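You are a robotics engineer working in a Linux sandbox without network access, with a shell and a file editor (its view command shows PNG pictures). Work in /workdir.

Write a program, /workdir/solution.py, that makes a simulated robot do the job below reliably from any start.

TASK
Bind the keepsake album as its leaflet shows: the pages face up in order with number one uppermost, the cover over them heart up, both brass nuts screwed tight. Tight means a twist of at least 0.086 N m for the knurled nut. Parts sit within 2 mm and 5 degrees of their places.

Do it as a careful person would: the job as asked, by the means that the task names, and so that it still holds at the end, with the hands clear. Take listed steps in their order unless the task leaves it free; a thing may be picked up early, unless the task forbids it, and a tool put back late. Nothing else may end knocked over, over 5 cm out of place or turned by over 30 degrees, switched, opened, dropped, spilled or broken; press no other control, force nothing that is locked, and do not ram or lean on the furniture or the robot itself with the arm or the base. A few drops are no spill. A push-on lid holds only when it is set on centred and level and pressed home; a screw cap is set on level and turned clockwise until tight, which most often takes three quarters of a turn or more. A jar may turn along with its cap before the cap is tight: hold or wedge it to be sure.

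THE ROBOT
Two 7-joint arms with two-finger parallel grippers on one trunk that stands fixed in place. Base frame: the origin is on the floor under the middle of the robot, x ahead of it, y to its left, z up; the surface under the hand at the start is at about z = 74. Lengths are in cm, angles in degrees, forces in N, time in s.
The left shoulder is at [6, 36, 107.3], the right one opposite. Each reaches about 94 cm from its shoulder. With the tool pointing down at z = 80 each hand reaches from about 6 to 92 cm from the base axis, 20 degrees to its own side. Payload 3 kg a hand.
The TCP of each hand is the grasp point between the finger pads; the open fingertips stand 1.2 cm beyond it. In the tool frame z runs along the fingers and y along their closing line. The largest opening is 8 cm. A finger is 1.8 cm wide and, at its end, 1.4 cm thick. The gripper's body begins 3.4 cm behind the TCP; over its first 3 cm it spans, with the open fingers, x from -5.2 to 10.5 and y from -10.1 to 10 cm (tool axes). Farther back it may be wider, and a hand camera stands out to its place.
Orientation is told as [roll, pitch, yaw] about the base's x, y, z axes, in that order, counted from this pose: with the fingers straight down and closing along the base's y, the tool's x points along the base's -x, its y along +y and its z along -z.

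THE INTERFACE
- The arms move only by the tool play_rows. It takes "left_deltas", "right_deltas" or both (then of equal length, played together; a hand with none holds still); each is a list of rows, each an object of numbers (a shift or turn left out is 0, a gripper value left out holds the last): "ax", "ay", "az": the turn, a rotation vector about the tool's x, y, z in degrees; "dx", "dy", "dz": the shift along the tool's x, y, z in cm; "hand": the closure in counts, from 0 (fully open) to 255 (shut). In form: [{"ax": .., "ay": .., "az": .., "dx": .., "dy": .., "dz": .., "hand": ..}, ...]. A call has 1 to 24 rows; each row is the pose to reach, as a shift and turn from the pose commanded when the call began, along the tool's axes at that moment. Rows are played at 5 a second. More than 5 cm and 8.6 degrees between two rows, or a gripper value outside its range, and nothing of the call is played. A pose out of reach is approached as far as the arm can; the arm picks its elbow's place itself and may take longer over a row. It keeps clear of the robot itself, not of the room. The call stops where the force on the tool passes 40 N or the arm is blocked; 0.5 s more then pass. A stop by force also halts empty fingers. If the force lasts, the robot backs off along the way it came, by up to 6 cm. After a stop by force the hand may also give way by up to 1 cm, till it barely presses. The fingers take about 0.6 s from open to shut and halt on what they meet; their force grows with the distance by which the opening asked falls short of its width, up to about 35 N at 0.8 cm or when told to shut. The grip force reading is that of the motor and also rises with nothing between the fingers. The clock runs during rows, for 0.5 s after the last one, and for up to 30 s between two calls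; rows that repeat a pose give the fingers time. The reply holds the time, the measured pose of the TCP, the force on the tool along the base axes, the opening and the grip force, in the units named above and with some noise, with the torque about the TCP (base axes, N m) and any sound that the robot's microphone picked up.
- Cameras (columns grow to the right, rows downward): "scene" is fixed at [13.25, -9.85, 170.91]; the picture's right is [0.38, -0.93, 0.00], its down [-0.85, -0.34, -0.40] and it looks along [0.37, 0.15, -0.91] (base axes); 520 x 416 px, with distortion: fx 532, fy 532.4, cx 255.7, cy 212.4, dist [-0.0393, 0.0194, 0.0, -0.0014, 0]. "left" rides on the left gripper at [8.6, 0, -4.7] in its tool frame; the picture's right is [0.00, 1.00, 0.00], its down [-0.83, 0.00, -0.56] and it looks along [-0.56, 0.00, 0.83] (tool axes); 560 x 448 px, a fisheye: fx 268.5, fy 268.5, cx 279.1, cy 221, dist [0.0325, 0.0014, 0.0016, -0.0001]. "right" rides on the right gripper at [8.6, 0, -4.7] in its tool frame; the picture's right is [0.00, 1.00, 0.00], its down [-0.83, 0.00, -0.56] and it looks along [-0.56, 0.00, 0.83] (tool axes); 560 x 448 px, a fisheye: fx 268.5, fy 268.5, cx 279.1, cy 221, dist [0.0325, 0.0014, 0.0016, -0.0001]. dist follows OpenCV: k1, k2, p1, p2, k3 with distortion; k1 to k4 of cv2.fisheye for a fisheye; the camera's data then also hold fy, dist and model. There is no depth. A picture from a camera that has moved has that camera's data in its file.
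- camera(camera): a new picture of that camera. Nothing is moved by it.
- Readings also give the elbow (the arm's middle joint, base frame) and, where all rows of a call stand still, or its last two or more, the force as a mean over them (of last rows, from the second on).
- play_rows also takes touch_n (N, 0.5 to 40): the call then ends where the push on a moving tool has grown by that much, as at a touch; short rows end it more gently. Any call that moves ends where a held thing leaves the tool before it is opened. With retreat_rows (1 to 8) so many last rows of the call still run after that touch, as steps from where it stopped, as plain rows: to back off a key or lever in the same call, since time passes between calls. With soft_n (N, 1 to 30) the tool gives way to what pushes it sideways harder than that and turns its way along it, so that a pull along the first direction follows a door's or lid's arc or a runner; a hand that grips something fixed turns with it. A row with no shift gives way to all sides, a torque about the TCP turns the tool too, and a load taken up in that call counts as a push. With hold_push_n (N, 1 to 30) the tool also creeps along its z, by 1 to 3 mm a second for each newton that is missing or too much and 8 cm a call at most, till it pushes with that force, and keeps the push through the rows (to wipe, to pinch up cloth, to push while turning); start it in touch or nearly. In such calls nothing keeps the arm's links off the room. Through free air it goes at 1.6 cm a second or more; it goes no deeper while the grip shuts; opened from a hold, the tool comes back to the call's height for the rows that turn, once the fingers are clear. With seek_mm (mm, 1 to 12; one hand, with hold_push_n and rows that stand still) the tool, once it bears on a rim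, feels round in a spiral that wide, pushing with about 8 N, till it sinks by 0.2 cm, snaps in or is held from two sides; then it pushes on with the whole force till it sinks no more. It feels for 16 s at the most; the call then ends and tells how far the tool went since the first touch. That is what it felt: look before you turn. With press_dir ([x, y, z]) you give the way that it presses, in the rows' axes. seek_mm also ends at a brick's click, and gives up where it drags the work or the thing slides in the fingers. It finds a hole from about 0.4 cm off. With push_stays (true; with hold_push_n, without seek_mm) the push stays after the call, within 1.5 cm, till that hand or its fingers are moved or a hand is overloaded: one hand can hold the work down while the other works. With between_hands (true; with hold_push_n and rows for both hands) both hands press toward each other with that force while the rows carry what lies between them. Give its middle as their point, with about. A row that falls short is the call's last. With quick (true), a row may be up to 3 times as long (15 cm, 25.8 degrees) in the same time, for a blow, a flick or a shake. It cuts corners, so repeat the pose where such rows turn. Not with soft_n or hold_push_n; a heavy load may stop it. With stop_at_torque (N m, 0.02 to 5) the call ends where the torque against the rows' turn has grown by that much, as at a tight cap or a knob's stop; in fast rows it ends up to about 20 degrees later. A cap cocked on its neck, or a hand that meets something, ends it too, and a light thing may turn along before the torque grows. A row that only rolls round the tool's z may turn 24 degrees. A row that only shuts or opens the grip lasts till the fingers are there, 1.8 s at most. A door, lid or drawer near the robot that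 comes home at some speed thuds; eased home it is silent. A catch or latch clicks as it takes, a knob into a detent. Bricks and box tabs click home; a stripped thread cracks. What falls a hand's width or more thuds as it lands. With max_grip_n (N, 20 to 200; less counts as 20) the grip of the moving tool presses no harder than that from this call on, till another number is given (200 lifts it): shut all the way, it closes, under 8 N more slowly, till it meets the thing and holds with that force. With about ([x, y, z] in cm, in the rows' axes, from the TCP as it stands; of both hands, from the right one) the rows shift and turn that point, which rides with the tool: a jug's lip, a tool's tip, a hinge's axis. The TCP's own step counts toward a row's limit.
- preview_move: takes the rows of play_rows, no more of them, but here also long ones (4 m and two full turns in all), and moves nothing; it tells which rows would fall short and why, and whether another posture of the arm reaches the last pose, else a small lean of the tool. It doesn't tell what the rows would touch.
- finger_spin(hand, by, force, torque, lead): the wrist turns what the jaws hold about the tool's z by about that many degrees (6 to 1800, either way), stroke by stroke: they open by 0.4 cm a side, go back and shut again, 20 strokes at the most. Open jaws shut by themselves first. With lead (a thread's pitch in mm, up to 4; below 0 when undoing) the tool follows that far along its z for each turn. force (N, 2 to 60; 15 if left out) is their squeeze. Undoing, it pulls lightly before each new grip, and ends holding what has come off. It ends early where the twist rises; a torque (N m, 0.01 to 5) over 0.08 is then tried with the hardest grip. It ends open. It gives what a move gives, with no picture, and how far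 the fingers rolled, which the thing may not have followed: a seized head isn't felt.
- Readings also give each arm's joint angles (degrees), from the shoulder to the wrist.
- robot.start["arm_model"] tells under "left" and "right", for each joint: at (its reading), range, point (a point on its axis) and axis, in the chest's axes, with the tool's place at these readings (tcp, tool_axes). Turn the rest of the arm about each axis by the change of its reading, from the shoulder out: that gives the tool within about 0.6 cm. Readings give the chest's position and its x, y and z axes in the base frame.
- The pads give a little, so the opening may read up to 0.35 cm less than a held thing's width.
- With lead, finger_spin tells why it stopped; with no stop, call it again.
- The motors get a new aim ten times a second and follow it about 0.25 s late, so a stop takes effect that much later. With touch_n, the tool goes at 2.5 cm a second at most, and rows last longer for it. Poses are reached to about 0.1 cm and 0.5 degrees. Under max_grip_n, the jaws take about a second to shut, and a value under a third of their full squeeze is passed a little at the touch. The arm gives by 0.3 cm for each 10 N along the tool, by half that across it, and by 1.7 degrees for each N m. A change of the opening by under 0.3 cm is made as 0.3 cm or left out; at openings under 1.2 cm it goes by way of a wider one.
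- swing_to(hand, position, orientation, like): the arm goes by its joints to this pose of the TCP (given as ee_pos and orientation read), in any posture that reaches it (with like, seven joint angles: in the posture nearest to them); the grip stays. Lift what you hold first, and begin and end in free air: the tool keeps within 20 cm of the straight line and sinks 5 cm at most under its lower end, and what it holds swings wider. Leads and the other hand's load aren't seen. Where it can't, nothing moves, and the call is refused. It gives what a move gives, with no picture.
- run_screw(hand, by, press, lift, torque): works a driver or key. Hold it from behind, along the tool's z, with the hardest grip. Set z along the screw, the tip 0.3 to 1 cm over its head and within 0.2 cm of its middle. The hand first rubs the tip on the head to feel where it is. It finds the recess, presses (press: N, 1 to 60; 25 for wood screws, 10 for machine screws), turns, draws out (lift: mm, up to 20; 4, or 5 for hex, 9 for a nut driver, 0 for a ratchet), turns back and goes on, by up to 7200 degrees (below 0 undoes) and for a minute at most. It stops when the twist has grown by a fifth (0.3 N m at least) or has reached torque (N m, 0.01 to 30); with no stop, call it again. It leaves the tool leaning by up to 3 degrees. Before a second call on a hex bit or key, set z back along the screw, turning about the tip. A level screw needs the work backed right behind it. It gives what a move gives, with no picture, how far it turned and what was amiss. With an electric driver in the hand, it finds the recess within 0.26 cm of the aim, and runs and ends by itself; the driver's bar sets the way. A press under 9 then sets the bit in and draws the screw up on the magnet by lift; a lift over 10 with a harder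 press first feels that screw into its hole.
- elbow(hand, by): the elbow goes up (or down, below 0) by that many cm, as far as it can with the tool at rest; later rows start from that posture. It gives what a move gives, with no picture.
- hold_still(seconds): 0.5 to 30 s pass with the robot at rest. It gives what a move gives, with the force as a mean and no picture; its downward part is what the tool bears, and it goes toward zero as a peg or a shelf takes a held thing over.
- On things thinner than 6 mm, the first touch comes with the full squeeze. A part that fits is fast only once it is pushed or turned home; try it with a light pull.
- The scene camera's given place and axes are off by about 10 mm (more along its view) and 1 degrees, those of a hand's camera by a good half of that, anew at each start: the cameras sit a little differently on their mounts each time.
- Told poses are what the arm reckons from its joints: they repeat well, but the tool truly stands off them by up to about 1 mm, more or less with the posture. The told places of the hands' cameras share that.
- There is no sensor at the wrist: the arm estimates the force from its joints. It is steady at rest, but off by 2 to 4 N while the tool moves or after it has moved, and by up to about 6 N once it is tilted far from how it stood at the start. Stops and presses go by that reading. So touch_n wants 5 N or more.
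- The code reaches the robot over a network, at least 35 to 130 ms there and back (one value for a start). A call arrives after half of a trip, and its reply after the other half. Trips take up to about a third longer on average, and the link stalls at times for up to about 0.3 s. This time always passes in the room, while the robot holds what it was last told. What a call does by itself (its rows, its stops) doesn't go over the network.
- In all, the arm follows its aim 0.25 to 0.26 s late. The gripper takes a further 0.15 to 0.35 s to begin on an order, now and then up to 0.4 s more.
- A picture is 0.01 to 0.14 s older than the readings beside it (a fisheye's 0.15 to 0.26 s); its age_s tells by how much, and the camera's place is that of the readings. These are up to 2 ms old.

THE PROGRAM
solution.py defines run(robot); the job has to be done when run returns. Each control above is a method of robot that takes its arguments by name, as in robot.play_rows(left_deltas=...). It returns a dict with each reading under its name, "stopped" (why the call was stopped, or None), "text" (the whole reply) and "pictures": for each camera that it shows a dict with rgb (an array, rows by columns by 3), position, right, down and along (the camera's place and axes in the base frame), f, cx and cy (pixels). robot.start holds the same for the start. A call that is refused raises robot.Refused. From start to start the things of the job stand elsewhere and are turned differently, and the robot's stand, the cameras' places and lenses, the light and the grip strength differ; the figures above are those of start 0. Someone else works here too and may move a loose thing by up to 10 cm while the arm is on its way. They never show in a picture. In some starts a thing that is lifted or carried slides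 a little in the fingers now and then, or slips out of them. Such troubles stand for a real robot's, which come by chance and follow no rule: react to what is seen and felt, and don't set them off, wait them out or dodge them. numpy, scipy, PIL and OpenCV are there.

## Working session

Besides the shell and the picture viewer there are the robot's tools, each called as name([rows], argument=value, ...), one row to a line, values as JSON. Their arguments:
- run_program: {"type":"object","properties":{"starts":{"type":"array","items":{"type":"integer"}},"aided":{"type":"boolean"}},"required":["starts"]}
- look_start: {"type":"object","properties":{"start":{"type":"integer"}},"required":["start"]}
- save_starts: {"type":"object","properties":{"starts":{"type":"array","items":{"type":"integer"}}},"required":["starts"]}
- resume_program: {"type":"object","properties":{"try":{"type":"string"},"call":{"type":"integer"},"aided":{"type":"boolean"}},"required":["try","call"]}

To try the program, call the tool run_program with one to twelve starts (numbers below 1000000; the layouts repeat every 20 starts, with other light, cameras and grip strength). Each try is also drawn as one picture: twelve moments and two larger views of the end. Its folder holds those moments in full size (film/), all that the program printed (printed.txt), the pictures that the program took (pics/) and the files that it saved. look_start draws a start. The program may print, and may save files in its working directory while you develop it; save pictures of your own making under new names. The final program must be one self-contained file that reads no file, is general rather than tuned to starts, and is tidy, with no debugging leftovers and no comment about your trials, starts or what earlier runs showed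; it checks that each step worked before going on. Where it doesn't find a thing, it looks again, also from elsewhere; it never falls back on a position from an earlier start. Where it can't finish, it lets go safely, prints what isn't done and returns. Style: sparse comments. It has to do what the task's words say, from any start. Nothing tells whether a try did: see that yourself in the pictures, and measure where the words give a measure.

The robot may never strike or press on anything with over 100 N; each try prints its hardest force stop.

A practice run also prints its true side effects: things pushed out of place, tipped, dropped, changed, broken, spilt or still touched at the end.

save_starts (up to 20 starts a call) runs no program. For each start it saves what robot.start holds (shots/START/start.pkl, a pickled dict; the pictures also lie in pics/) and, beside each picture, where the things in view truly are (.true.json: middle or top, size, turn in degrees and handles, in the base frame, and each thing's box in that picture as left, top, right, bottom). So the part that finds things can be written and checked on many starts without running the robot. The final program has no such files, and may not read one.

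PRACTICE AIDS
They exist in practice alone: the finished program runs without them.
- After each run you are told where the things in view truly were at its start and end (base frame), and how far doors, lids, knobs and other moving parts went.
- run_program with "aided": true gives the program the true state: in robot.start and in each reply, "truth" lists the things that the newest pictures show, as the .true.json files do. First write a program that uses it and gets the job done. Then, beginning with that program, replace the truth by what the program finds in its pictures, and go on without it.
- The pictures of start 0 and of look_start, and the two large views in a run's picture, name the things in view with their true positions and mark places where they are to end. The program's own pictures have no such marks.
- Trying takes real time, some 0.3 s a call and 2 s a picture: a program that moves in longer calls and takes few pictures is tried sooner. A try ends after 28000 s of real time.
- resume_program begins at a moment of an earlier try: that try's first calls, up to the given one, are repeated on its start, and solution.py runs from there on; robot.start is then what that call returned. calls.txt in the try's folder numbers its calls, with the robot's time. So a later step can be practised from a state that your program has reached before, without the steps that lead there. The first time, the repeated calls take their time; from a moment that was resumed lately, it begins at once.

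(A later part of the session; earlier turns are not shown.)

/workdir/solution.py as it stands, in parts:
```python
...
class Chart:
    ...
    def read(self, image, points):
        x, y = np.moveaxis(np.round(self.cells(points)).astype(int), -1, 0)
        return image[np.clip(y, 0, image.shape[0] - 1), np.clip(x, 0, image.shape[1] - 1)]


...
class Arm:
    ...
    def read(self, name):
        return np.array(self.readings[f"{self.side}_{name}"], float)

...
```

```bash
cd /workdir; for r in 324 325 330 334 338; do echo == $r; grep -E 'STOP finger|VERIFY|nut_gap ->|rolled|spin .* (True|0.16)' runs/033_start$r/trace.txt | sed 's/  */ /g; s/d nut/N/g' | grep -v "rolled: 100.0', 'strokes: 1'\|rolled: 50.0', 'strokes: 1'\|STOP finger_spin the twist" | cut -c1-150; done
```

```text
== 324
 ['fingers rolled: 100.0', 'strokes: 2']
 ['fingers rolled: 100.0', 'strokes: 2']
 ['fingers rolled: 100.0', 'strokes: 2']
 ['fingers rolled: 100.0', 'strokes: 2']
 ['fingers rolled: 100.0', 'strokes: 2']
 ['fingers rolled: 100.0', 'strokes: 2']
 ['fingers rolled: 100.0', 'strokes: 2']
 ['fingers rolled: 100.0', 'strokes: 2']
 ['fingers rolled: 100.0', 'strokes: 2']
 ['fingers rolled: 100.0', 'strokes: 2']
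 ['fingers rolled: 100.0', 'strokes: 2']
 ['fingers rolled: 100.0', 'strokes: 2']
 ['fingers rolled: 100.0', 'strokes: 2']
 ['fingers rolled: 100.0', 'strokes: 2']
 ['fingers rolled: 100.0', 'strokes: 2']
 ['fingers rolled: 100.0', 'strokes: 2']
 ['fingers rolled: 31.0', 'strokes: 2']
 [299 t541] spin 100 0.12 yaw 50>27 j7 61 [48.42 5.29 78.69] w 2.83 True N[35.0, -26.1, 75.5] y33.0 t0 N[48.3, 5.3, 77.8] y61.0 t0 posts[50.2, -0.5, 7
 ['fingers rolled: 40.0', 'strokes: 2']
 [301 t557] spin 40 0.16 yaw 50>35 j7 67 [48.38 5.28 78.68] w 2.8 False N[35.0, -26.1, 75.5] y33.0 t0 N[48.3, 5.3, 77.8] y57.0 t0 posts[50.2, -0.5, 76
 [311] nut_gap -> 0.05 N[35.0, -26.1, 75.5] y33.0 t0 N[48.3, 5.3, 77.8] y57.0 t0
 ['fingers rolled: 100.0', 'strokes: 2']
 ['fingers rolled: 100.0', 'strokes: 2']
 ['fingers rolled: 100.0', 'strokes: 2']
 ['fingers rolled: 100.0', 'strokes: 2']
 ['fingers rolled: 100.0', 'strokes: 2']
 ['fingers rolled: 100.0', 'strokes: 2']
 ['fingers rolled: 100.0', 'strokes: 2']
 ['fingers rolled: 100.0', 'strokes: 2']
 ['fingers rolled: 100.0', 'strokes: 2']
 ['fingers rolled: 100.0', 'strokes: 2']
 ['fingers rolled: 100.0', 'strokes: 2']
 ['fingers rolled: 100.0', 'strokes: 2']
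 ['fingers rolled: 100.0', 'strokes: 2']
 ['fingers rolled: 100.0', 'strokes: 2']
 ['fingers rolled: 100.0', 'strokes: 2']
 ['fingers rolled: 100.0', 'strokes: 2']
 ['fingers rolled: 100.0', 'strokes: 2']
 ['fingers rolled: 2.0', 'strokes: 2']
 [373 t812] spin 100 0.12 yaw 50>44 j7 73 [52.13 5.25 78.73] w 2.83 True N[52.2, 5.2, 77.8] y125.0 t0 N[48.4, 5.3, 77.8] y57.0 t0 posts[50.2, -0.6, 76
 ['fingers rolled: 40.0', 'strokes: 1']
 [375 t820] spin 40 0.16 yaw 50>10 j7 44 [52.26 5.24 78.72] w 2.8 False N[52.2, 5.2, 77.8] y124.0 t0 N[48.4, 5.2, 77.8] y57.0 t0 posts[50.2, -0.6, 76.
 [383] nut_gap -> 0.05 N[52.2, 5.2, 77.8] y124.0 t0 N[48.4, 5.2, 77.8] y57.0 t0
VERIFY before N[52.2, 5.2, 77.8] y125.0 t0 N[48.4, 5.2, 77.8] y57.0 t0
 ['fingers rolled: 1.0', 'strokes: 2']
 [399 t862] spin 40 0.10 yaw -0>-4 j7 33 [48.32 5.27 78.78] w 2.8 True N[52.1, 5.3, 77.8] y125.0 t0 N[48.3, 5.3, 77.8] y56.0 t0 posts[50.2, -0.5, 76.3
VERIFY 1 True N[52.1, 5.3, 77.8] y125.0 t0 N[48.3, 5.3, 77.8] y56.0 t0
VERIFY before N[52.1, 5.3, 77.8] y125.0 t0 N[48.3, 5.3, 77.8] y56.0 t0
 ['fingers rolled: 2.0', 'strokes: 2']
 [408 t883] spin 40 0.10 yaw -0>-3 j7 31 [52.29 5.26 78.74] w 2.83 True N[52.2, 5.3, 77.8] y125.0 t0 N[48.4, 5.3, 77.8] y56.0 t0 posts[50.3, -0.5, 76.
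VERIFY -1 True N[52.2, 5.3, 77.8] y125.0 t0 N[48.4, 5.3, 77.8] y56.0 t0
== 325
 ['fingers rolled: 100.0', 'strokes: 2']
 ['fingers rolled: 100.0', 'strokes: 2']
 ['fingers rolled: 100.0', 'strokes: 2']
 ['fingers rolled: 100.0', 'strokes: 2']
 ['fingers rolled: 100.0', 'strokes: 2']
 ['fingers rolled: 100.0', 'strokes: 2']
 ['fingers rolled: 100.0', 'strokes: 2']
 ['fingers rolled: 100.0', 'strokes: 2']
 ['fingers rolled: 100.0', 'strokes: 2']
 ['fingers rolled: 100.0', 'strokes: 2']
 ['fingers rolled: 100.0', 'strokes: 2']
 ['fingers rolled: 100.0', 'strokes: 2']
 ['fingers rolled: 100.0', 'strokes: 2']
 ['fingers rolled: 100.0', 'strokes: 2']
 ['fingers rolled: 100.0', 'strokes: 2']
 ['fingers rolled: 100.0', 'strokes: 2']
 ['fingers rolled: 48.0', 'strokes: 2']
 [267 t495] spin 100 0.12 yaw 50>39 j7 75 [48.35 0.24 78.78] w 2.73 True N[48.3, 0.2, 77.8] y74.0 t0 N[30.8, -11.7, 75.5] y-74.0 t0 posts[50.2, -5.6, 
 ['fingers rolled: 40.0', 'strokes: 1']
 [269 t503] spin 40 0.16 yaw 50>10 j7 51 [48.37 0.24 78.7 ] w 2.7 False N[48.4, 0.2, 77.8] y71.0 t0 N[30.8, -11.7, 75.5] y-74.0 t0 posts[50.2, -5.6, 7
 [277] nut_gap -> 0.05 N[48.4, 0.2, 77.8] y71.0 t0 N[30.8, -11.7, 75.5] y-74.0 t0
 ['fingers rolled: 100.0', 'strokes: 2']
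 ['fingers rolled: 100.0', 'strokes: 2']
 ['fingers rolled: 100.0', 'strokes: 2']
 ['fingers rolled: 100.0', 'strokes: 2']
 ['fingers rolled: 100.0', 'strokes: 2']
 ['fingers rolled: 100.0', 'strokes: 2']
 ['fingers rolled: 100.0', 'strokes: 2']
 ['fingers rolled: 100.0', 'strokes: 2']
 ['fingers rolled: 100.0', 'strokes: 2']
 ['fingers rolled: 100.0', 'strokes: 2']
 ['fingers rolled: 100.0', 'strokes: 2']
 ['fingers rolled: 100.0', 'strokes: 2']
 ['fingers rolled: 100.0', 'strokes: 2']
 ['fingers rolled: 100.0', 'strokes: 2']
 ['fingers rolled: 100.0', 'strokes: 2']
 ['fingers rolled: 100.0', 'strokes: 2']
 ['fingers rolled: 84.0', 'strokes: 2']
 [347 t765] spin 100 0.12 yaw 50>-12 j7 29 [52.19 0.31 78.74] w 2.82 True N[48.3, 0.2, 77.8] y71.0 t0 N[52.1, 0.2, 77.8] y25.0 t0 posts[50.2, -5.6, 76
 ['fingers rolled: 40.0', 'strokes: 1']
 [349 t774] spin 40 0.16 yaw 50>10 j7 48 [52.18 0.26 78.68] w 2.73 False N[48.4, 0.2, 77.8] y71.0 t0 N[52.2, 0.2, 77.8] y24.0 t0 posts[50.2, -5.6, 76.
 [357] nut_gap -> 0.04 N[48.4, 0.2, 77.8] y71.0 t0 N[52.2, 0.2, 77.8] y24.0 t0
VERIFY before N[48.3, 0.2, 77.8] y71.0 t0 N[52.1, 0.2, 77.8] y24.0 t0
 ['fingers rolled: 2.0', 'strokes: 2']
 [373 t818] spin 40 0.10 yaw -0>-6 j7 35 [48.38 0.31 78.73] w 2.73 True N[48.4, 0.2, 77.8] y72.0 t0 N[52.2, 0.2, 77.8] y24.0 t0 posts[50.2, -5.6, 76.3
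VERIFY 1 True N[48.4, 0.2, 77.8] y72.0 t0 N[52.2, 0.2, 77.8] y24.0 t0
VERIFY before N[48.4, 0.2, 77.8] y72.0 t0 N[52.2, 0.2, 77.8] y24.0 t0
 ['fingers rolled: 2.0', 'strokes: 2']
 [382 t839] spin 40 0.10 yaw -0>-10 j7 29 [52.08 0.31 78.73] w 2.73 True N[48.3, 0.2, 77.8] y72.0 t0 N[52.1, 0.2, 77.8] y25.0 t0 posts[50.3, -5.6, 76.
VERIFY -1 True N[48.3, 0.2, 77.8] y72.0 t0 N[52.1, 0.2, 77.8] y25.0 t0
== 330
 ['fingers rolled: 100.0', 'strokes: 2']
 ['fingers rolled: 100.0', 'strokes: 2']
 ['fingers rolled: 100.0', 'strokes: 2']
 ['fingers rolled: 100.0', 'strokes: 2']
 ['fingers rolled: 100.0', 'strokes: 2']
 ['fingers rolled: 100.0', 'strokes: 2']
 ['fingers rolled: 100.0', 'strokes: 2']
 ['fingers rolled: 100.0', 'strokes: 2']
 ['fingers rolled: 100.0', 'strokes: 2']
 ['fingers rolled: 100.0', 'strokes: 2']
 ['fingers rolled: 100.0', 'strokes: 2']
 ['fingers rolled: 100.0', 'strokes: 2']
 ['fingers rolled: 100.0', 'strokes: 2']
 ['fingers rolled: 100.0', 'strokes: 2']
 ['fingers rolled: 100.0', 'strokes: 2']
 ['fingers rolled: 100.0', 'strokes: 2']
 ['fingers rolled: 47.0', 'strokes: 2']
 [307 t585] spin 100 0.12 yaw 50>44 j7 72 [53.31 5.14 78.67] w 2.84 True N[40.5, 3.2, 75.5] y-116.0 t0 N[53.3, 5.2, 77.8] y79.0 t0 posts[55.2, -0.6, 7
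 ['fingers rolled: 40.0', 'strokes: 1']
 [309 t593] spin 40 0.16 yaw 50>10 j7 44 [53.29 5.15 78.7 ] w 2.8 False N[40.5, 3.2, 75.5] y-116.0 t0 N[53.4, 5.2, 77.8] y76.0 t0 posts[55.2, -0.6, 76
 [317] nut_gap -> 0.12 N[40.5, 3.2, 75.5] y-116.0 t0 N[53.4, 5.2, 77.8] y76.0 t0
 ['fingers rolled: 100.0', 'strokes: 2']
 ['fingers rolled: 100.0', 'strokes: 2']
 ['fingers rolled: 100.0', 'strokes: 2']
 ['fingers rolled: 100.0', 'strokes: 2']
 ['fingers rolled: 100.0', 'strokes: 2']
 ['fingers rolled: 100.0', 'strokes: 2']
 ['fingers rolled: 100.0', 'strokes: 2']
 ['fingers rolled: 100.0', 'strokes: 2']
 ['fingers rolled: 100.0', 'strokes: 2']
 ['fingers rolled: 100.0', 'strokes: 2']
 ['fingers rolled: 100.0', 'strokes: 2']
 ['fingers rolled: 100.0', 'strokes: 2']
 ['fingers rolled: 100.0', 'strokes: 2']
 ['fingers rolled: 100.0', 'strokes: 2']
 ['fingers rolled: 100.0', 'strokes: 2']
 ['fingers rolled: 100.0', 'strokes: 2']
 ['fingers rolled: 100.0', 'strokes: 3']
 ['fingers rolled: 2.0', 'strokes: 2']
 [377 t858] spin 100 0.12 yaw 50>36 j7 64 [57.09 5.13 78.75] w 2.72 True N[57.1, 5.2, 77.8] y-18.0 t0 N[53.3, 5.2, 77.8] y76.0 t0 posts[55.2, -0.6, 76
 ['fingers rolled: 40.0', 'strokes: 1']
 [379 t866] spin 40 0.16 yaw 50>10 j7 41 [57.08 5.11 78.73] w 2.72 False N[57.2, 5.1, 77.8] y-19.0 t0 N[53.4, 5.2, 77.8] y76.0 t0 posts[55.2, -0.7, 76
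 [387] nut_gap -> 0.15 N[57.2, 5.1, 77.8] y-19.0 t0 N[53.4, 5.2, 77.8] y76.0 t0
VERIFY before N[57.1, 5.2, 77.8] y-18.0 t0 N[53.3, 5.2, 77.8] y76.0 t0
 ['fingers rolled: 2.0', 'strokes: 2']
 [403 t911] spin 40 0.10 yaw 0>-1 j7 32 [53.29 5.2 78.74] w 2.8 True N[57.1, 5.2, 77.8] y-18.0 t0 N[53.3, 5.2, 77.8] y76.0 t0 posts[55.2, -0.6, 76.3] 
VERIFY 1 True N[57.1, 5.2, 77.8] y-18.0 t0 N[53.3, 5.2, 77.8] y76.0 t0
VERIFY before N[57.1, 5.2, 77.8] y-18.0 t0 N[53.3, 5.2, 77.8] y76.0 t0
 ['fingers rolled: 2.0', 'strokes: 2']
 [412 t933] spin 40 0.10 yaw 0>-9 j7 24 [57.11 5.13 78.68] w 2.72 True N[57.1, 5.2, 77.8] y-19.0 t0 N[53.3, 5.2, 77.8] y75.0 t0 posts[55.2, -0.6, 76.3
VERIFY -1 True N[57.1, 5.2, 77.8] y-19.0 t0 N[53.3, 5.2, 77.8] y75.0 t0
== 334
 ['fingers rolled: 100.0', 'strokes: 2']
 ['fingers rolled: 100.0', 'strokes: 2']
 ['fingers rolled: 100.0', 'strokes: 2']
 ['fingers rolled: 100.0', 'strokes: 2']
 ['fingers rolled: 100.0', 'strokes: 2']
 ['fingers rolled: 100.0', 'strokes: 2']
 ['fingers rolled: 100.0', 'strokes: 2']
 ['fingers rolled: 100.0', 'strokes: 2']
 ['fingers rolled: 100.0', 'strokes: 2']
 ['fingers rolled: 100.0', 'strokes: 2']
 ['fingers rolled: 100.0', 'strokes: 2']
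 ['fingers rolled: 100.0', 'strokes: 2']
 ['fingers rolled: 100.0', 'strokes: 2']
 ['fingers rolled: 100.0', 'strokes: 2']
 ['fingers rolled: 100.0', 'strokes: 2']
 ['fingers rolled: 100.0', 'strokes: 2']
 ['fingers rolled: 67.0', 'strokes: 2']
 [267 t491] spin 100 0.12 yaw 49>23 j7 65 [48.35 -4.82 78.79] w 2.82 True N[37.4, -16.9, 75.5] y130.0 t0 N[48.3, -4.8, 77.8] y-122.0 t0 posts[50.2, -1
 ['fingers rolled: 40.0', 'strokes: 1']
 [269 t499] spin 40 0.16 yaw 50>10 j7 54 [48.41 -4.75 78.82] w 2.82 False N[37.4, -16.9, 75.5] y130.0 t0 N[48.3, -4.7, 77.8] y-124.0 t0 posts[50.2, -1
 [277] nut_gap -> 0.09 N[37.4, -16.9, 75.5] y130.0 t0 N[48.3, -4.7, 77.8] y-124.0 t0
 ['fingers rolled: 100.0', 'strokes: 2']
 ['fingers rolled: 100.0', 'strokes: 2']
 ['fingers rolled: 100.0', 'strokes: 2']
 ['fingers rolled: 100.0', 'strokes: 2']
 ['fingers rolled: 100.0', 'strokes: 2']
 ['fingers rolled: 100.0', 'strokes: 2']
 ['fingers rolled: 100.0', 'strokes: 2']
 ['fingers rolled: 100.0', 'strokes: 2']
 ['fingers rolled: 100.0', 'strokes: 2']
 ['fingers rolled: 100.0', 'strokes: 2']
 ['fingers rolled: 100.0', 'strokes: 2']
 ['fingers rolled: 100.0', 'strokes: 2']
 ['fingers rolled: 100.0', 'strokes: 2']
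 ['fingers rolled: 100.0', 'strokes: 2']
 ['fingers rolled: 100.0', 'strokes: 2']
 ['fingers rolled: 100.0', 'strokes: 2']
 ['fingers rolled: 68.0', 'strokes: 2']
 [335 t736] spin 100 0.12 yaw 50>14 j7 56 [52.22 -4.8 78.74] w 2.82 True N[52.1, -4.8, 77.8] y-131.0 t0 N[48.3, -4.8, 77.8] y-123.0 t0 posts[50.2, -10
 ['fingers rolled: 40.0', 'strokes: 1']
 [337 t744] spin 40 0.16 yaw 50>10 j7 52 [52.19 -4.82 78.75] w 2.82 False N[52.2, -4.8, 77.8] y-133.0 t0 N[48.4, -4.8, 77.8] y-124.0 t0 posts[50.2, -1
 [345] nut_gap -> 0.05 N[52.2, -4.8, 77.8] y-133.0 t0 N[48.4, -4.8, 77.8] y-124.0 t0
VERIFY before N[52.2, -4.8, 77.8] y-133.0 t0 N[48.4, -4.8, 77.8] y-123.0 t0
 ['fingers rolled: 2.0', 'strokes: 2']
 [361 t786] spin 40 0.10 yaw -0>-4 j7 41 [48.32 -4.79 78.78] w 2.81 True N[52.1, -4.7, 77.8] y-132.0 t0 N[48.3, -4.8, 77.8] y-124.0 t0 posts[50.3, -10
VERIFY 1 True N[52.1, -4.7, 77.8] y-132.0 t0 N[48.3, -4.8, 77.8] y-124.0 t0
VERIFY before N[52.1, -4.7, 77.8] y-132.0 t0 N[48.3, -4.8, 77.8] y-124.0 t0
 ['fingers rolled: 2.0', 'strokes: 2']
 [370 t806] spin 40 0.10 yaw -0>-14 j7 30 [52.07 -4.75 78.81] w 2.79 True N[52.1, -4.8, 77.8] y-132.0 t0 N[48.3, -4.8, 77.8] y-124.0 t0 posts[50.3, -1
VERIFY -1 True N[52.1, -4.8, 77.8] y-132.0 t0 N[48.3, -4.8, 77.8] y-124.0 t0
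== 338
 ['fingers rolled: 100.0', 'strokes: 2']
 ['fingers rolled: 100.0', 'strokes: 2']
 ['fingers rolled: 100.0', 'strokes: 2']
 ['fingers rolled: 100.0', 'strokes: 2']
 ['fingers rolled: 100.0', 'strokes: 2']
 ['fingers rolled: 100.0', 'strokes: 2']
 ['fingers rolled: 100.0', 'strokes: 2']
 ['fingers rolled: 100.0', 'strokes: 2']
 ['fingers rolled: 100.0', 'strokes: 2']
 ['fingers rolled: 100.0', 'strokes: 2']
 ['fingers rolled: 100.0', 'strokes: 2']
 ['fingers rolled: 100.0', 'strokes: 2']
 ['fingers rolled: 100.0', 'strokes: 2']
 ['fingers rolled: 100.0', 'strokes: 2']
 ['fingers rolled: 100.0', 'strokes: 2']
 ['fingers rolled: 100.0', 'strokes: 2']
 ['fingers rolled: 80.0', 'strokes: 2']
 [267 t524] spin 100 0.12 yaw 50>0 j7 28 [58.34 10.16 78.67] w 2.74 True N[50.0, 11.5, 75.5] y-93.0 t0 N[58.3, 10.2, 77.8] y80.0 t0 posts[60.2, 4.4, 7
 ['fingers rolled: 40.0', 'strokes: 1']
 [269 t534] spin 40 0.16 yaw 50>10 j7 36 [58.44 10.19 78.7 ] w 2.8 False N[50.0, 11.5, 75.5] y-93.0 t0 N[58.4, 10.2, 77.8] y76.0 t0 posts[60.2, 4.4, 7
 [277] nut_gap -> 0.05 N[50.0, 11.5, 75.5] y-93.0 t0 N[58.4, 10.2, 77.8] y76.0 t0
 ['fingers rolled: 100.0', 'strokes: 2']
 ['fingers rolled: 100.0', 'strokes: 2']
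 ['fingers rolled: 100.0', 'strokes: 2']
 ['fingers rolled: 100.0', 'strokes: 2']
 ['fingers rolled: 100.0', 'strokes: 2']
 ['fingers rolled: 100.0', 'strokes: 2']
 ['fingers rolled: 100.0', 'strokes: 2']
 ['fingers rolled: 100.0', 'strokes: 2']
 ['fingers rolled: 100.0', 'strokes: 2']
 ['fingers rolled: 100.0', 'strokes: 2']
 ['fingers rolled: 100.0', 'strokes: 2']
 ['fingers rolled: 100.0', 'strokes: 2']
 ['fingers rolled: 100.0', 'strokes: 2']
 ['fingers rolled: 100.0', 'strokes: 2']
 ['fingers rolled: 100.0', 'strokes: 2']
 ['fingers rolled: 100.0', 'strokes: 2']
 ['fingers rolled: 82.0', 'strokes: 3']
 [335 t781] spin 100 0.12 yaw 50>-52 j7 -19 [62.15 10.12 78.71] w 2.83 True N[62.2, 10.2, 77.8] y-15.0 t0 N[58.4, 10.2, 77.8] y77.0 t0 posts[60.2, 4.4
 ['fingers rolled: 40.0', 'strokes: 2']
 [337 t799] spin 40 0.16 yaw 50>2 j7 27 [62.17 10.12 78.66] w 2.8 False N[62.2, 10.1, 77.8] y-16.0 t0 N[58.4, 10.2, 77.8] y77.0 t0 posts[60.2, 4.4, 76
 [345] nut_gap -> 0.05 N[62.2, 10.1, 77.8] y-16.0 t0 N[58.4, 10.2, 77.8] y77.0 t0
VERIFY before N[62.2, 10.2, 77.8] y-16.0 t0 N[58.4, 10.2, 77.8] y77.0 t0
 ['fingers rolled: 2.0', 'strokes: 2']
 [361 t847] spin 40 0.10 yaw -0>-5 j7 22 [58.32 10.15 78.69] w 2.83 True N[62.1, 10.1, 77.8] y-16.0 t0 N[58.3, 10.2, 77.8] y76.0 t0 posts[60.2, 4.4, 7
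VERIFY 1 True N[62.1, 10.1, 77.8] y-16.0 t0 N[58.3, 10.2, 77.8] y76.0 t0
VERIFY before N[62.1, 10.1, 77.8] y-16.0 t0 N[58.3, 10.2, 77.8] y76.0 t0
 ['fingers rolled: 2.0', 'strokes: 2']
 [370 t868] spin 40 0.10 yaw -0>-1 j7 24 [62.15 10.13 78.7 ] w 2.82 True N[62.1, 10.1, 77.8] y-15.0 t0 N[58.3, 10.1, 77.8] y76.0 t0 posts[60.2, 4.3, 7
VERIFY -1 True N[62.1, 10.1, 77.8] y-15.0 t0 N[58.3, 10.1, 77.8] y76.0 t0
```

```bash
cd /workdir; cat src/*.py > solution.py; cp solution.py dev/solution_034.py; wc solution.py; python -c "import ast;ast.parse(open('solution.py').read())"; diff dev/solution_027.py solution.py; grep -n "open(\|truth\|trace\|imwrite" solution.py
```

```text
 1569  8406 70651 solution.py
30a31
> STROKE = 100
1009c1010
<         if np.abs(self.album(ends) - holder(ends)).max() > 0.3 and self.clasp(arm):
---
>         if np.abs(self.album(ends) - holder(ends)).max() > 0.8 and self.clasp(arm):
1457c1458,1463
<         return off[2] - NUT_HEIGHT / 2 if best.share > 0.45 and np.hypot(*off[:2]) < 0.35 else None
---
>         if best.share < 0.45 or np.hypot(*off[:2]) > 0.75:
>             return None
>         gap = off[2] - NUT_HEIGHT / 2
>         if gap < 0.3:
>             self.album = self.album.shifted(off * [1, 1, 0])
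>         return gap
1465a1472,1484
>     def wind(self, arm):
>         """Turns the nut in strokes so short that no finger comes between the posts. True if the twist rose."""
>         start = tool_pose(arm.aim.p, self.yaw + STROKE / 2).at_height(self.album.p[2] + self.stack_height + TIP + 0.4)
>         arm.spin(STROKE / 2, SEAT_TORQUE)
>         for _ in range(30):
>             if arm.opening < 2 * NUT_R or not arm.glide(start):
>                 break
>             if arm.spin(STROKE, SEAT_TORQUE):
>                 if arm.glide(start):
>                     arm.spin(40, FINAL_TORQUE)
>                 return True
>         return False
> 
1469,1470c1488
<             twisted = any(arm.spin(1080, SEAT_TORQUE) for _ in range(3))
<             twisted = arm.spin(40, FINAL_TORQUE) or twisted
---
>             twisted = self.wind(arm)
```

```bash
cd /workdir; sed -n 1,420p solution.py
```

```text
"""Binds the keepsake album: four pages and the cover onto the posts, then both nuts.

Lengths are in cm and angles in degrees.
"""
from collections import namedtuple
from functools import cached_property
from itertools import product

import cv2
import numpy as np
from scipy.ndimage import gaussian_filter1d
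from scipy.optimize import least_squares
from scipy.spatial.transform import Rotation

HANDS, SIDES = ("left", "right"), (1, -1)
UP = np.array([0.0, 0.0, 1.0])
FLIP = np.diag([1.0, -1.0, -1.0])

TABLE_GUESS = 74.0
MAT_THICK, RISER = 0.9, 1.0
HALF_LENGTH, HALF_WIDTH = 7.0, 2.8
HOLE_X, HOLE_Y, HOLE_R = 5.8, 1.9, 0.35
HEART_X, DISC_X = 1.7, -5.95
BACK_THICK, PAGE_THICK, COVER_THICK = 0.5, 0.32, 0.4
POST_R, POST_HEIGHT = 0.3, 2.3
NUT_R, NUT_HEIGHT, PITCH = 0.9, 1.3, 0.1
TIP = 1.2
SWING_HEIGHT, CARRY_HEIGHT = 9.0, 5.2
GENTLE_GRIP, FULL_GRIP = 20, 200
SEAT_TORQUE, FINAL_TORQUE = 0.12, 0.16
STROKE = 100


class Trouble(Exception):
    pass


def unit(v):
    return v / (np.linalg.norm(v, axis=-1, keepdims=True) + 1e-12)


def turn(vector):
    return Rotation.from_rotvec(vector, degrees=True).as_matrix()


def rotvec(matrix):
    return Rotation.from_matrix(matrix).as_rotvec(degrees=True)


def angle_between(a, b):
    return np.degrees(np.arccos(np.clip(unit(a) @ unit(b), -1, 1)))


def heading(v):
    return np.degrees(np.arctan2(v[1], v[0]))


def wrap(angle):
    return (angle + 180) % 360 - 180


def tool_axes(yaw, pitch=0.0, roll=0.0):
    return Rotation.from_euler("xyz", [roll, pitch, yaw], degrees=True).as_matrix() @ np.diag([-1.0, 1.0, -1.0])


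class Pose(namedtuple("Pose", "R p")):
    def __call__(self, points):
        return np.asarray(points, float) @ self.R.T + self.p

    def __matmul__(self, other):
        return Pose(self.R @ other.R, self(other.p))

    def inverse(self):
        return Pose(self.R.T, -self.R.T @ self.p)

    def shifted(self, by):
        return Pose(self.R, self.p + by)

    def nudged(self, step):
        return Pose(self.R @ turn(step[3:]), self(step[:3]))

    def at_height(self, z):
        return Pose(self.R, np.array([self.p[0], self.p[1], z]))

    @property
    def tilt(self):
        return angle_between(self.R[:, 2], UP)


def level_pose(x, y, z, yaw=0.0):
    return Pose(turn(UP * yaw), np.array([x, y, z], float))


def tool_pose(point, yaw, pitch=0.0):
    return Pose(tool_axes(yaw, pitch), np.array(point, float))


def yaw_of(tool):
    return wrap(heading(tool.R[:, 1]) - 90)


# ---------------------------------------------------------------- pictures

def told_pose(picture):
    axes = np.array([picture[k] for k in ("right", "down", "along")], float).T
    return Pose(Rotation.from_matrix(axes).as_matrix(), np.array(picture["position"], float))


class Mount:
    """A hand camera's told seat on the tool, and what is learned: its true offset and its colour cast."""

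    def __init__(self, seat):
        self.seat = seat
        self.offset = np.zeros(6)
        self.cast = np.zeros(2, np.float32)


class View:
    def __init__(self, picture, mount, opening):
        self.mount, self.opening = mount, opening
        self.rgb = np.asarray(picture["rgb"], np.float32)
        self.told = told_pose(picture)
        self.tool = self.told @ mount.seat.inverse()
        self.focal = np.array([picture["f"], picture.get("fy", picture["f"])])
        self.centre = np.array([picture["cx"], picture["cy"]])
        self.dist = picture["dist"]
        logs = np.log(cv2.GaussianBlur(self.rgb, (0, 0), 0.7) + 8)
        self.tint = logs[..., [0, 2]] - logs[..., [1]]
        self.light = logs.mean(-1)
        self.left_out = np.zeros(self.light.shape, np.uint8)

    @property
    def camera(self):
        return self.told.nudged(self.mount.offset)

    @property
    def colour(self):
        return self.tint - self.mount.cast

    @cached_property
    def brass(self):
        """Brass by its colour, with the glints on it."""
        bright = self.rgb[..., :2] > np.maximum(0.8 * self.rgb[..., :2].max((0, 1)), 170)
        around = cv2.resize(cv2.medianBlur(np.uint8(self.light[::4, ::4] * 40), 31), self.light.shape[::-1]) / 40
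        brass = is_brass(self.colour)
        count, parts = cv2.connectedComponents(np.uint8(bright.all(-1) & (self.light > around + 0.25)))
        beside = cv2.dilate(brass, np.ones((5, 5))) > 0.5
        glint = np.bincount(parts[beside], minlength=count) > 0.08 * np.bincount(parts.ravel())
        glint[0] = False
        return np.maximum(brass, glint[parts])

    @cached_property
    def stands_out(self):
        around = np.float32(cv2.medianBlur(np.uint8(self.rgb), 61))
        return ramp(np.linalg.norm(np.log((self.rgb + 8) / (around + 8)), axis=-1), 0.2, 0.45)

    def project(self, points):
        c = self.camera.inverse()(points)
        r = np.hypot(c[..., 0], c[..., 1]) + 1e-9
        t = np.arctan2(r, c[..., 2])
        t = t * np.polyval([*self.dist[3::-1], 1], t * t)
        return self.centre + self.focal * c[..., :2] * (t / r)[..., None]

    def ray(self, uv):
        flat = (uv - self.centre) / self.focal
        r = t = np.linalg.norm(flat)
        for _ in range(5):
            t = r / np.polyval([*self.dist[3::-1], 1], t * t)
        return self.camera.R @ np.append(unit(flat) * np.sin(t), np.cos(t))

    def sees(self, points):
        """Which points lie in the picture and not behind the gripper."""
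        uv = self.project(points)
        size = np.array(self.rgb.shape[1::-1])
        inside = ((uv > 3) & (uv < size - 4)).all(-1) & (np.linalg.norm(uv - size / 2, axis=-1) < 0.505 * size[0])
        back = self.tool.inverse()
        eye, q = back(self.camera.p), back(points)
        along = eye[0] / np.maximum(eye[0] - q[..., 0], 1e-3)
        y, z = np.moveaxis(eye[1:] + (q[..., 1:] - eye[1:]) * along[..., None], -1, 0)
        side = np.abs(y) - self.opening / 2
        finger = (z < 2.1) & (side > -0.15) & (side < 2.2 + np.clip(1.2 - z, 0, 2)) & (along < 1.15)
        return inside & ~finger & (z > -2.2)

    def leave_out(self, cloud):
        if self.sees(cloud).any():
            cv2.fillConvexPoly(self.left_out, cv2.convexHull(np.int32(np.round(self.project(cloud)))), 1)

    def sample(self, image, uv):
        uv = uv.astype(np.float32)
        return cv2.remap(image, uv[..., 0], uv[..., 1], cv2.INTER_LINEAR, borderMode=cv2.BORDER_REPLICATE)


def ramp(value, zero, one):
    return np.clip((value - zero) / (one - zero), 0, 1)


# Colours are log(R/G) and log(B/G), counted from those of the mat.

def is_brass(c):
    return ramp(c[..., 1], -0.55, -0.9) * ramp(c[..., 0], -0.05, 0.1) * ramp(c[..., 0], 0.95, 0.75)


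def off_mat(c):
    return np.hypot(c[..., 0] / 0.18, c[..., 1] / 0.2) > 1.35


def is_green(c):
    return ramp(c[..., 0], -0.15, -0.35) * ramp(c[..., 1], -0.15, -0.4)


def is_pink(c):
    return ramp(c.sum(-1), 0.08, 0.2) * ramp(c[..., 0], 0.04, 0.12) * ramp(c[..., 1], -0.15, 0.0) * ramp(c[..., 0], 0.95, 0.75)


def is_yellow(c):
    return ramp(c[..., 0] * 0.8 + c[..., 1], -0.25, -0.45) * ramp(c[..., 0], -0.2, -0.05) * ramp(c[..., 0], 0.5, 0.35)


def is_blue(c):
    return ramp(c[..., 1], 0.15, 0.33) * ramp(c[..., 0], 0.0, -0.12)


def is_teal(c):
    return ramp(c[..., 0], -0.1, -0.25) * ramp(np.abs(c[..., 1] - 0.03), 0.27, 0.14)


class Chart:
    """A level grid over the table, onto which pictures are laid."""

    def __init__(self, centre, half, z, scale):
        self.scale = scale
        self.corner = np.array(centre[:2], float) - half
        nx, ny = (np.broadcast_to(half, 2) * 2 * scale).astype(int)
        x, y = np.meshgrid(np.arange(nx) / scale, np.arange(ny) / scale)
        self.points = np.stack([x + self.corner[0], y + self.corner[1], np.full(x.shape, z)], -1)

    def lay(self, view):
        """The view's colours on the grid, and where they count."""
        steep = unit(view.camera.p - self.points)[..., 2] > 0.45
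        return view.sample(view.colour, view.project(self.points)), view.sees(self.points) & steep

    def cells(self, points):
        return (np.asarray(points)[..., :2] - self.corner) * self.scale

    def read(self, image, points):
        x, y = np.moveaxis(np.round(self.cells(points)).astype(int), -1, 0)
        return image[np.clip(y, 0, image.shape[0] - 1), np.clip(x, 0, image.shape[1] - 1)]


def learn_cast(view, chart):
    """The mat is the commonest smooth, bright, bluish-grey colour on the table."""
    uv = view.project(chart.points)
    tint, light = view.sample(view.tint, uv), view.sample(view.light, uv)
    good = chart.lay(view)[1] & (light > 4.2) & (light < 5.45)
    tint = tint[good]
    warmth = tint[:, 0] - tint[:, 1]
    tint = tint[warmth < np.percentile(warmth, 90) - 0.35] if np.ptp(np.percentile(warmth, [30, 90])) > 0.4 else tint
    cast = np.median(tint, 0)
    for _ in range(4):
        cast = np.median(tint[np.linalg.norm(tint - cast, axis=1) < 0.1], 0)
    view.mount.cast = cast.astype(np.float32)


# ---------------------------------------------------------------- shapes

def ring(radius, z, count=48):
    a = np.linspace(0, 2 * np.pi, count, endpoint=False)
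    return np.stack([radius * np.cos(a), radius * np.sin(a), np.full(count, z)], -1)


def rectangle(x0, x1, half, corner):
    """Points on a rectangle's sides, short of the corners, and their outward directions."""
    long, short = np.arange(x0 + corner, x1 - corner, 0.3), np.linspace(corner - half, half - corner, 22)
    points, out = [], []
    for s, end in ((1, x1), (-1, x0)):
        points += [[x, s * half, 0] for x in long] + [[end, y, 0] for y in short]
        out += [[0, s, 0]] * len(long) + [[s, 0, 0]] * len(short)
    return np.array(points, float), np.array(out, float)


def silhouette(cloud, eye, count):
    """Evenly spaced points on the outline of a convex cloud, and their outward directions."""
    along = unit(cloud.mean(0) - eye)
    a = unit(np.cross(along, [0.6, 0.8, 0.01]))
    plane = np.array([a, np.cross(along, a)])
    flat = (cloud - eye) @ plane.T / ((cloud - eye) @ along)[:, None]
    order = cv2.convexHull(np.float32(flat * 100), returnPoints=False).ravel()
    order = np.append(order, order[0])
    run = np.append(0, np.cumsum(np.linalg.norm(np.diff(flat[order], axis=0), axis=1)))
    at = np.linspace(0, run[-1], count, endpoint=False)
    points = np.stack([np.interp(at, run, cloud[order, k]) for k in range(3)], -1)
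    tangent = np.roll(points, -1, 0) - np.roll(points, 1, 0)
    out = unit(np.cross(tangent, points - eye))
    return points, out * np.sign((out * (points - cloud.mean(0))).sum(-1))[:, None], unit(tangent)


class Sheet:
    """A page or cover. Origin in the middle of its face, x toward the holes."""
    trust = 0.0

    def __init__(self, name, matches, thick, kind="page"):
        self.name, self.matches, self.thick, self.kind = name, matches, thick, kind

    def shows(self, view):
        return self.matches(view.colour)

    def face_up(self, pose, view):
        """Whether the heart, or the disc with the number, shows where it should."""
        mark = ring(0.45, 0) + [HEART_X if self.kind == "cover" else DISC_X, 0, 0]
        return view.sample(self.shows(view), view.project(pose(mark))[None]).mean() < 0.5

    def outline(self, eye):
        points, out = rectangle(-HALF_LENGTH, HALF_LENGTH, HALF_WIDTH, 0.55)
        if self.kind == "back":
            return points, out, np.cross(out, UP)
        # Where the side shows, its lower edge is the outline; a sliver of side blurs the edge.
        sight = eye - points
        side = (sight * out).sum(-1) * self.thick / (sight ** 2).sum(-1)
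        points[side > 0, 2] = -self.thick
        if self.kind == "page":
            clear = (side < 0.001) | (side > 0.013)
            frame, away = rectangle(-4.8, 3.8, 2.4, 0.3)
            points, out = np.vstack([points[clear], frame + 0.02 * UP]), np.vstack([out[clear], -away])
        for s in (1, -1):
            inward = -ring(1, 0, 24)
            rim = [HOLE_X, s * HOLE_Y, 0] - HOLE_R * inward
            near = (unit((eye - rim) * [1, 1, 0]) * inward).sum(-1) < -0.3
            points, out = np.vstack([points, rim[near]]), np.vstack([out, inward[near]])
        return points, out, np.cross(out, UP)

    def pattern(self, x, y):
        """Masks over the face: its own colour, other colours, and the heart's place."""
        def box(x0, x1, half):
            return (x > x0) & (x < x1) & (np.abs(y) < half)
        face, round_it = box(-6.8, 6.8, 2.65), box(-8.2, 8.2, 4.0) & ~box(-7.2, 7.2, 3.0)
        heart = np.hypot(x - HEART_X, y) < 1.0
        if self.kind == "page":
            frame, disc = box(-5.0, 3.8, 2.4), np.hypot(x - DISC_X, y) < 0.8
            return face & ~frame & ~disc, [round_it, disc | (frame & ~box(-4.7, 3.5, 2.1))], heart
        return face & (np.hypot(x - HEART_X, y) > 1.8), [round_it], heart


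class Posts:
    """The upper ends of the posts on the given sides, in the frame of the back cover."""
    trust = 0.25

    def __init__(self, sides):
        self.tips = np.array([[HOLE_X, s * HOLE_Y, POST_HEIGHT] for s in sides])

    def shows(self, view):
        """By colour alone the yellow page would pass for brass."""
        return view.brass * view.stands_out

    def outline(self, eye):
        end = np.vstack([ring(POST_R, -0.6), ring(POST_R, -0.16), ring(0.18, 0)])
        points, out, tangent = (np.vstack(p) for p in zip(*[silhouette(end + tip, eye, 48) for tip in self.tips]))
        keep = points[:, 2] > POST_HEIGHT - 0.58
        return points[keep], out[keep], tangent[keep]


class Nut:
    """Origin in the middle, z along the thread. The side mirrors what it stands on, so its foot can be left out."""
    trust = 0.05
    cloud = np.vstack([ring(NUT_R - inset, s * (NUT_HEIGHT / 2 - drop))
                       for s in (1, -1) for inset, drop in ((0.02, 0.1), (0.1, 0))])

    def __init__(self, lowest):
        self.lowest = lowest

    def shows(self, view):
        return view.brass

    def outline(self, eye):
        points, out, tangent = silhouette(self.cloud, eye, 64)
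        keep = points[:, 2] > self.lowest
        return points[keep], out[keep], tangent[keep]


SHEETS = [Sheet("page four", is_green, PAGE_THICK), Sheet("page three", is_pink, PAGE_THICK),
          Sheet("page two", is_yellow, PAGE_THICK), Sheet("page one", is_blue, PAGE_THICK),
          Sheet("the cover", is_teal, COVER_THICK, "cover")]
BACK = Sheet("the back cover", is_teal, BACK_THICK, "back")
POSTS, NUT, NUT_TOP = Posts(SIDES), Nut(-NUT_HEIGHT), Nut(-0.3)


def search_sheet(sheet, view, chart, yaws):
    """The best level pose of a sheet on the chart, and its score (1 is a full match)."""
    colour, seen = chart.lay(view)
    own = np.float32((sheet.matches(colour) - 0.5) * seen)
    red = np.float32(ramp(colour[..., 0], 0.6, 0.9) * ramp(colour[..., 1], -0.4, -0.2) * seen)
    reach = int(9.2 * chart.scale)
    gx, gy = np.meshgrid(*[np.arange(-reach, reach + 1) / chart.scale] * 2)

    def mean(image, weights):
        return cv2.filter2D(image, -1, np.float32(weights), borderType=cv2.BORDER_CONSTANT)

    best = (-9, None)
    for yaw in yaws:
        c, s = np.cos(np.radians(yaw)), np.sin(np.radians(yaw))
        face, others, heart = sheet.pattern(c * gx + s * gy, c * gy - s * gx)
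        score = mean(own, face / face.sum() - sum(m / m.sum() for m in others) / len(others))
        if sheet.kind == "cover":
            score += 0.5 * (mean(red, heart / heart.sum()) - 1)
        elif sheet.kind == "back":
            score -= 3 * mean(red, (face | heart) / heart.sum())
        at = np.unravel_index(score.argmax(), score.shape)
        if score[at] > best[0]:
            best = (score[at], level_pose(*chart.points[at], yaw))
    return best


# ---------------------------------------------------------------- fitting outlines

Fit = namedtuple("Fit", "pose share")


def edge_profiles(shape, pose, view, reach):
    """How much of an edge there is along each outline point's normal, in half pixels."""
    points, out, tangent = shape.outline(pose.inverse()(view.camera.p))
    keep = view.sees(pose(points))
```

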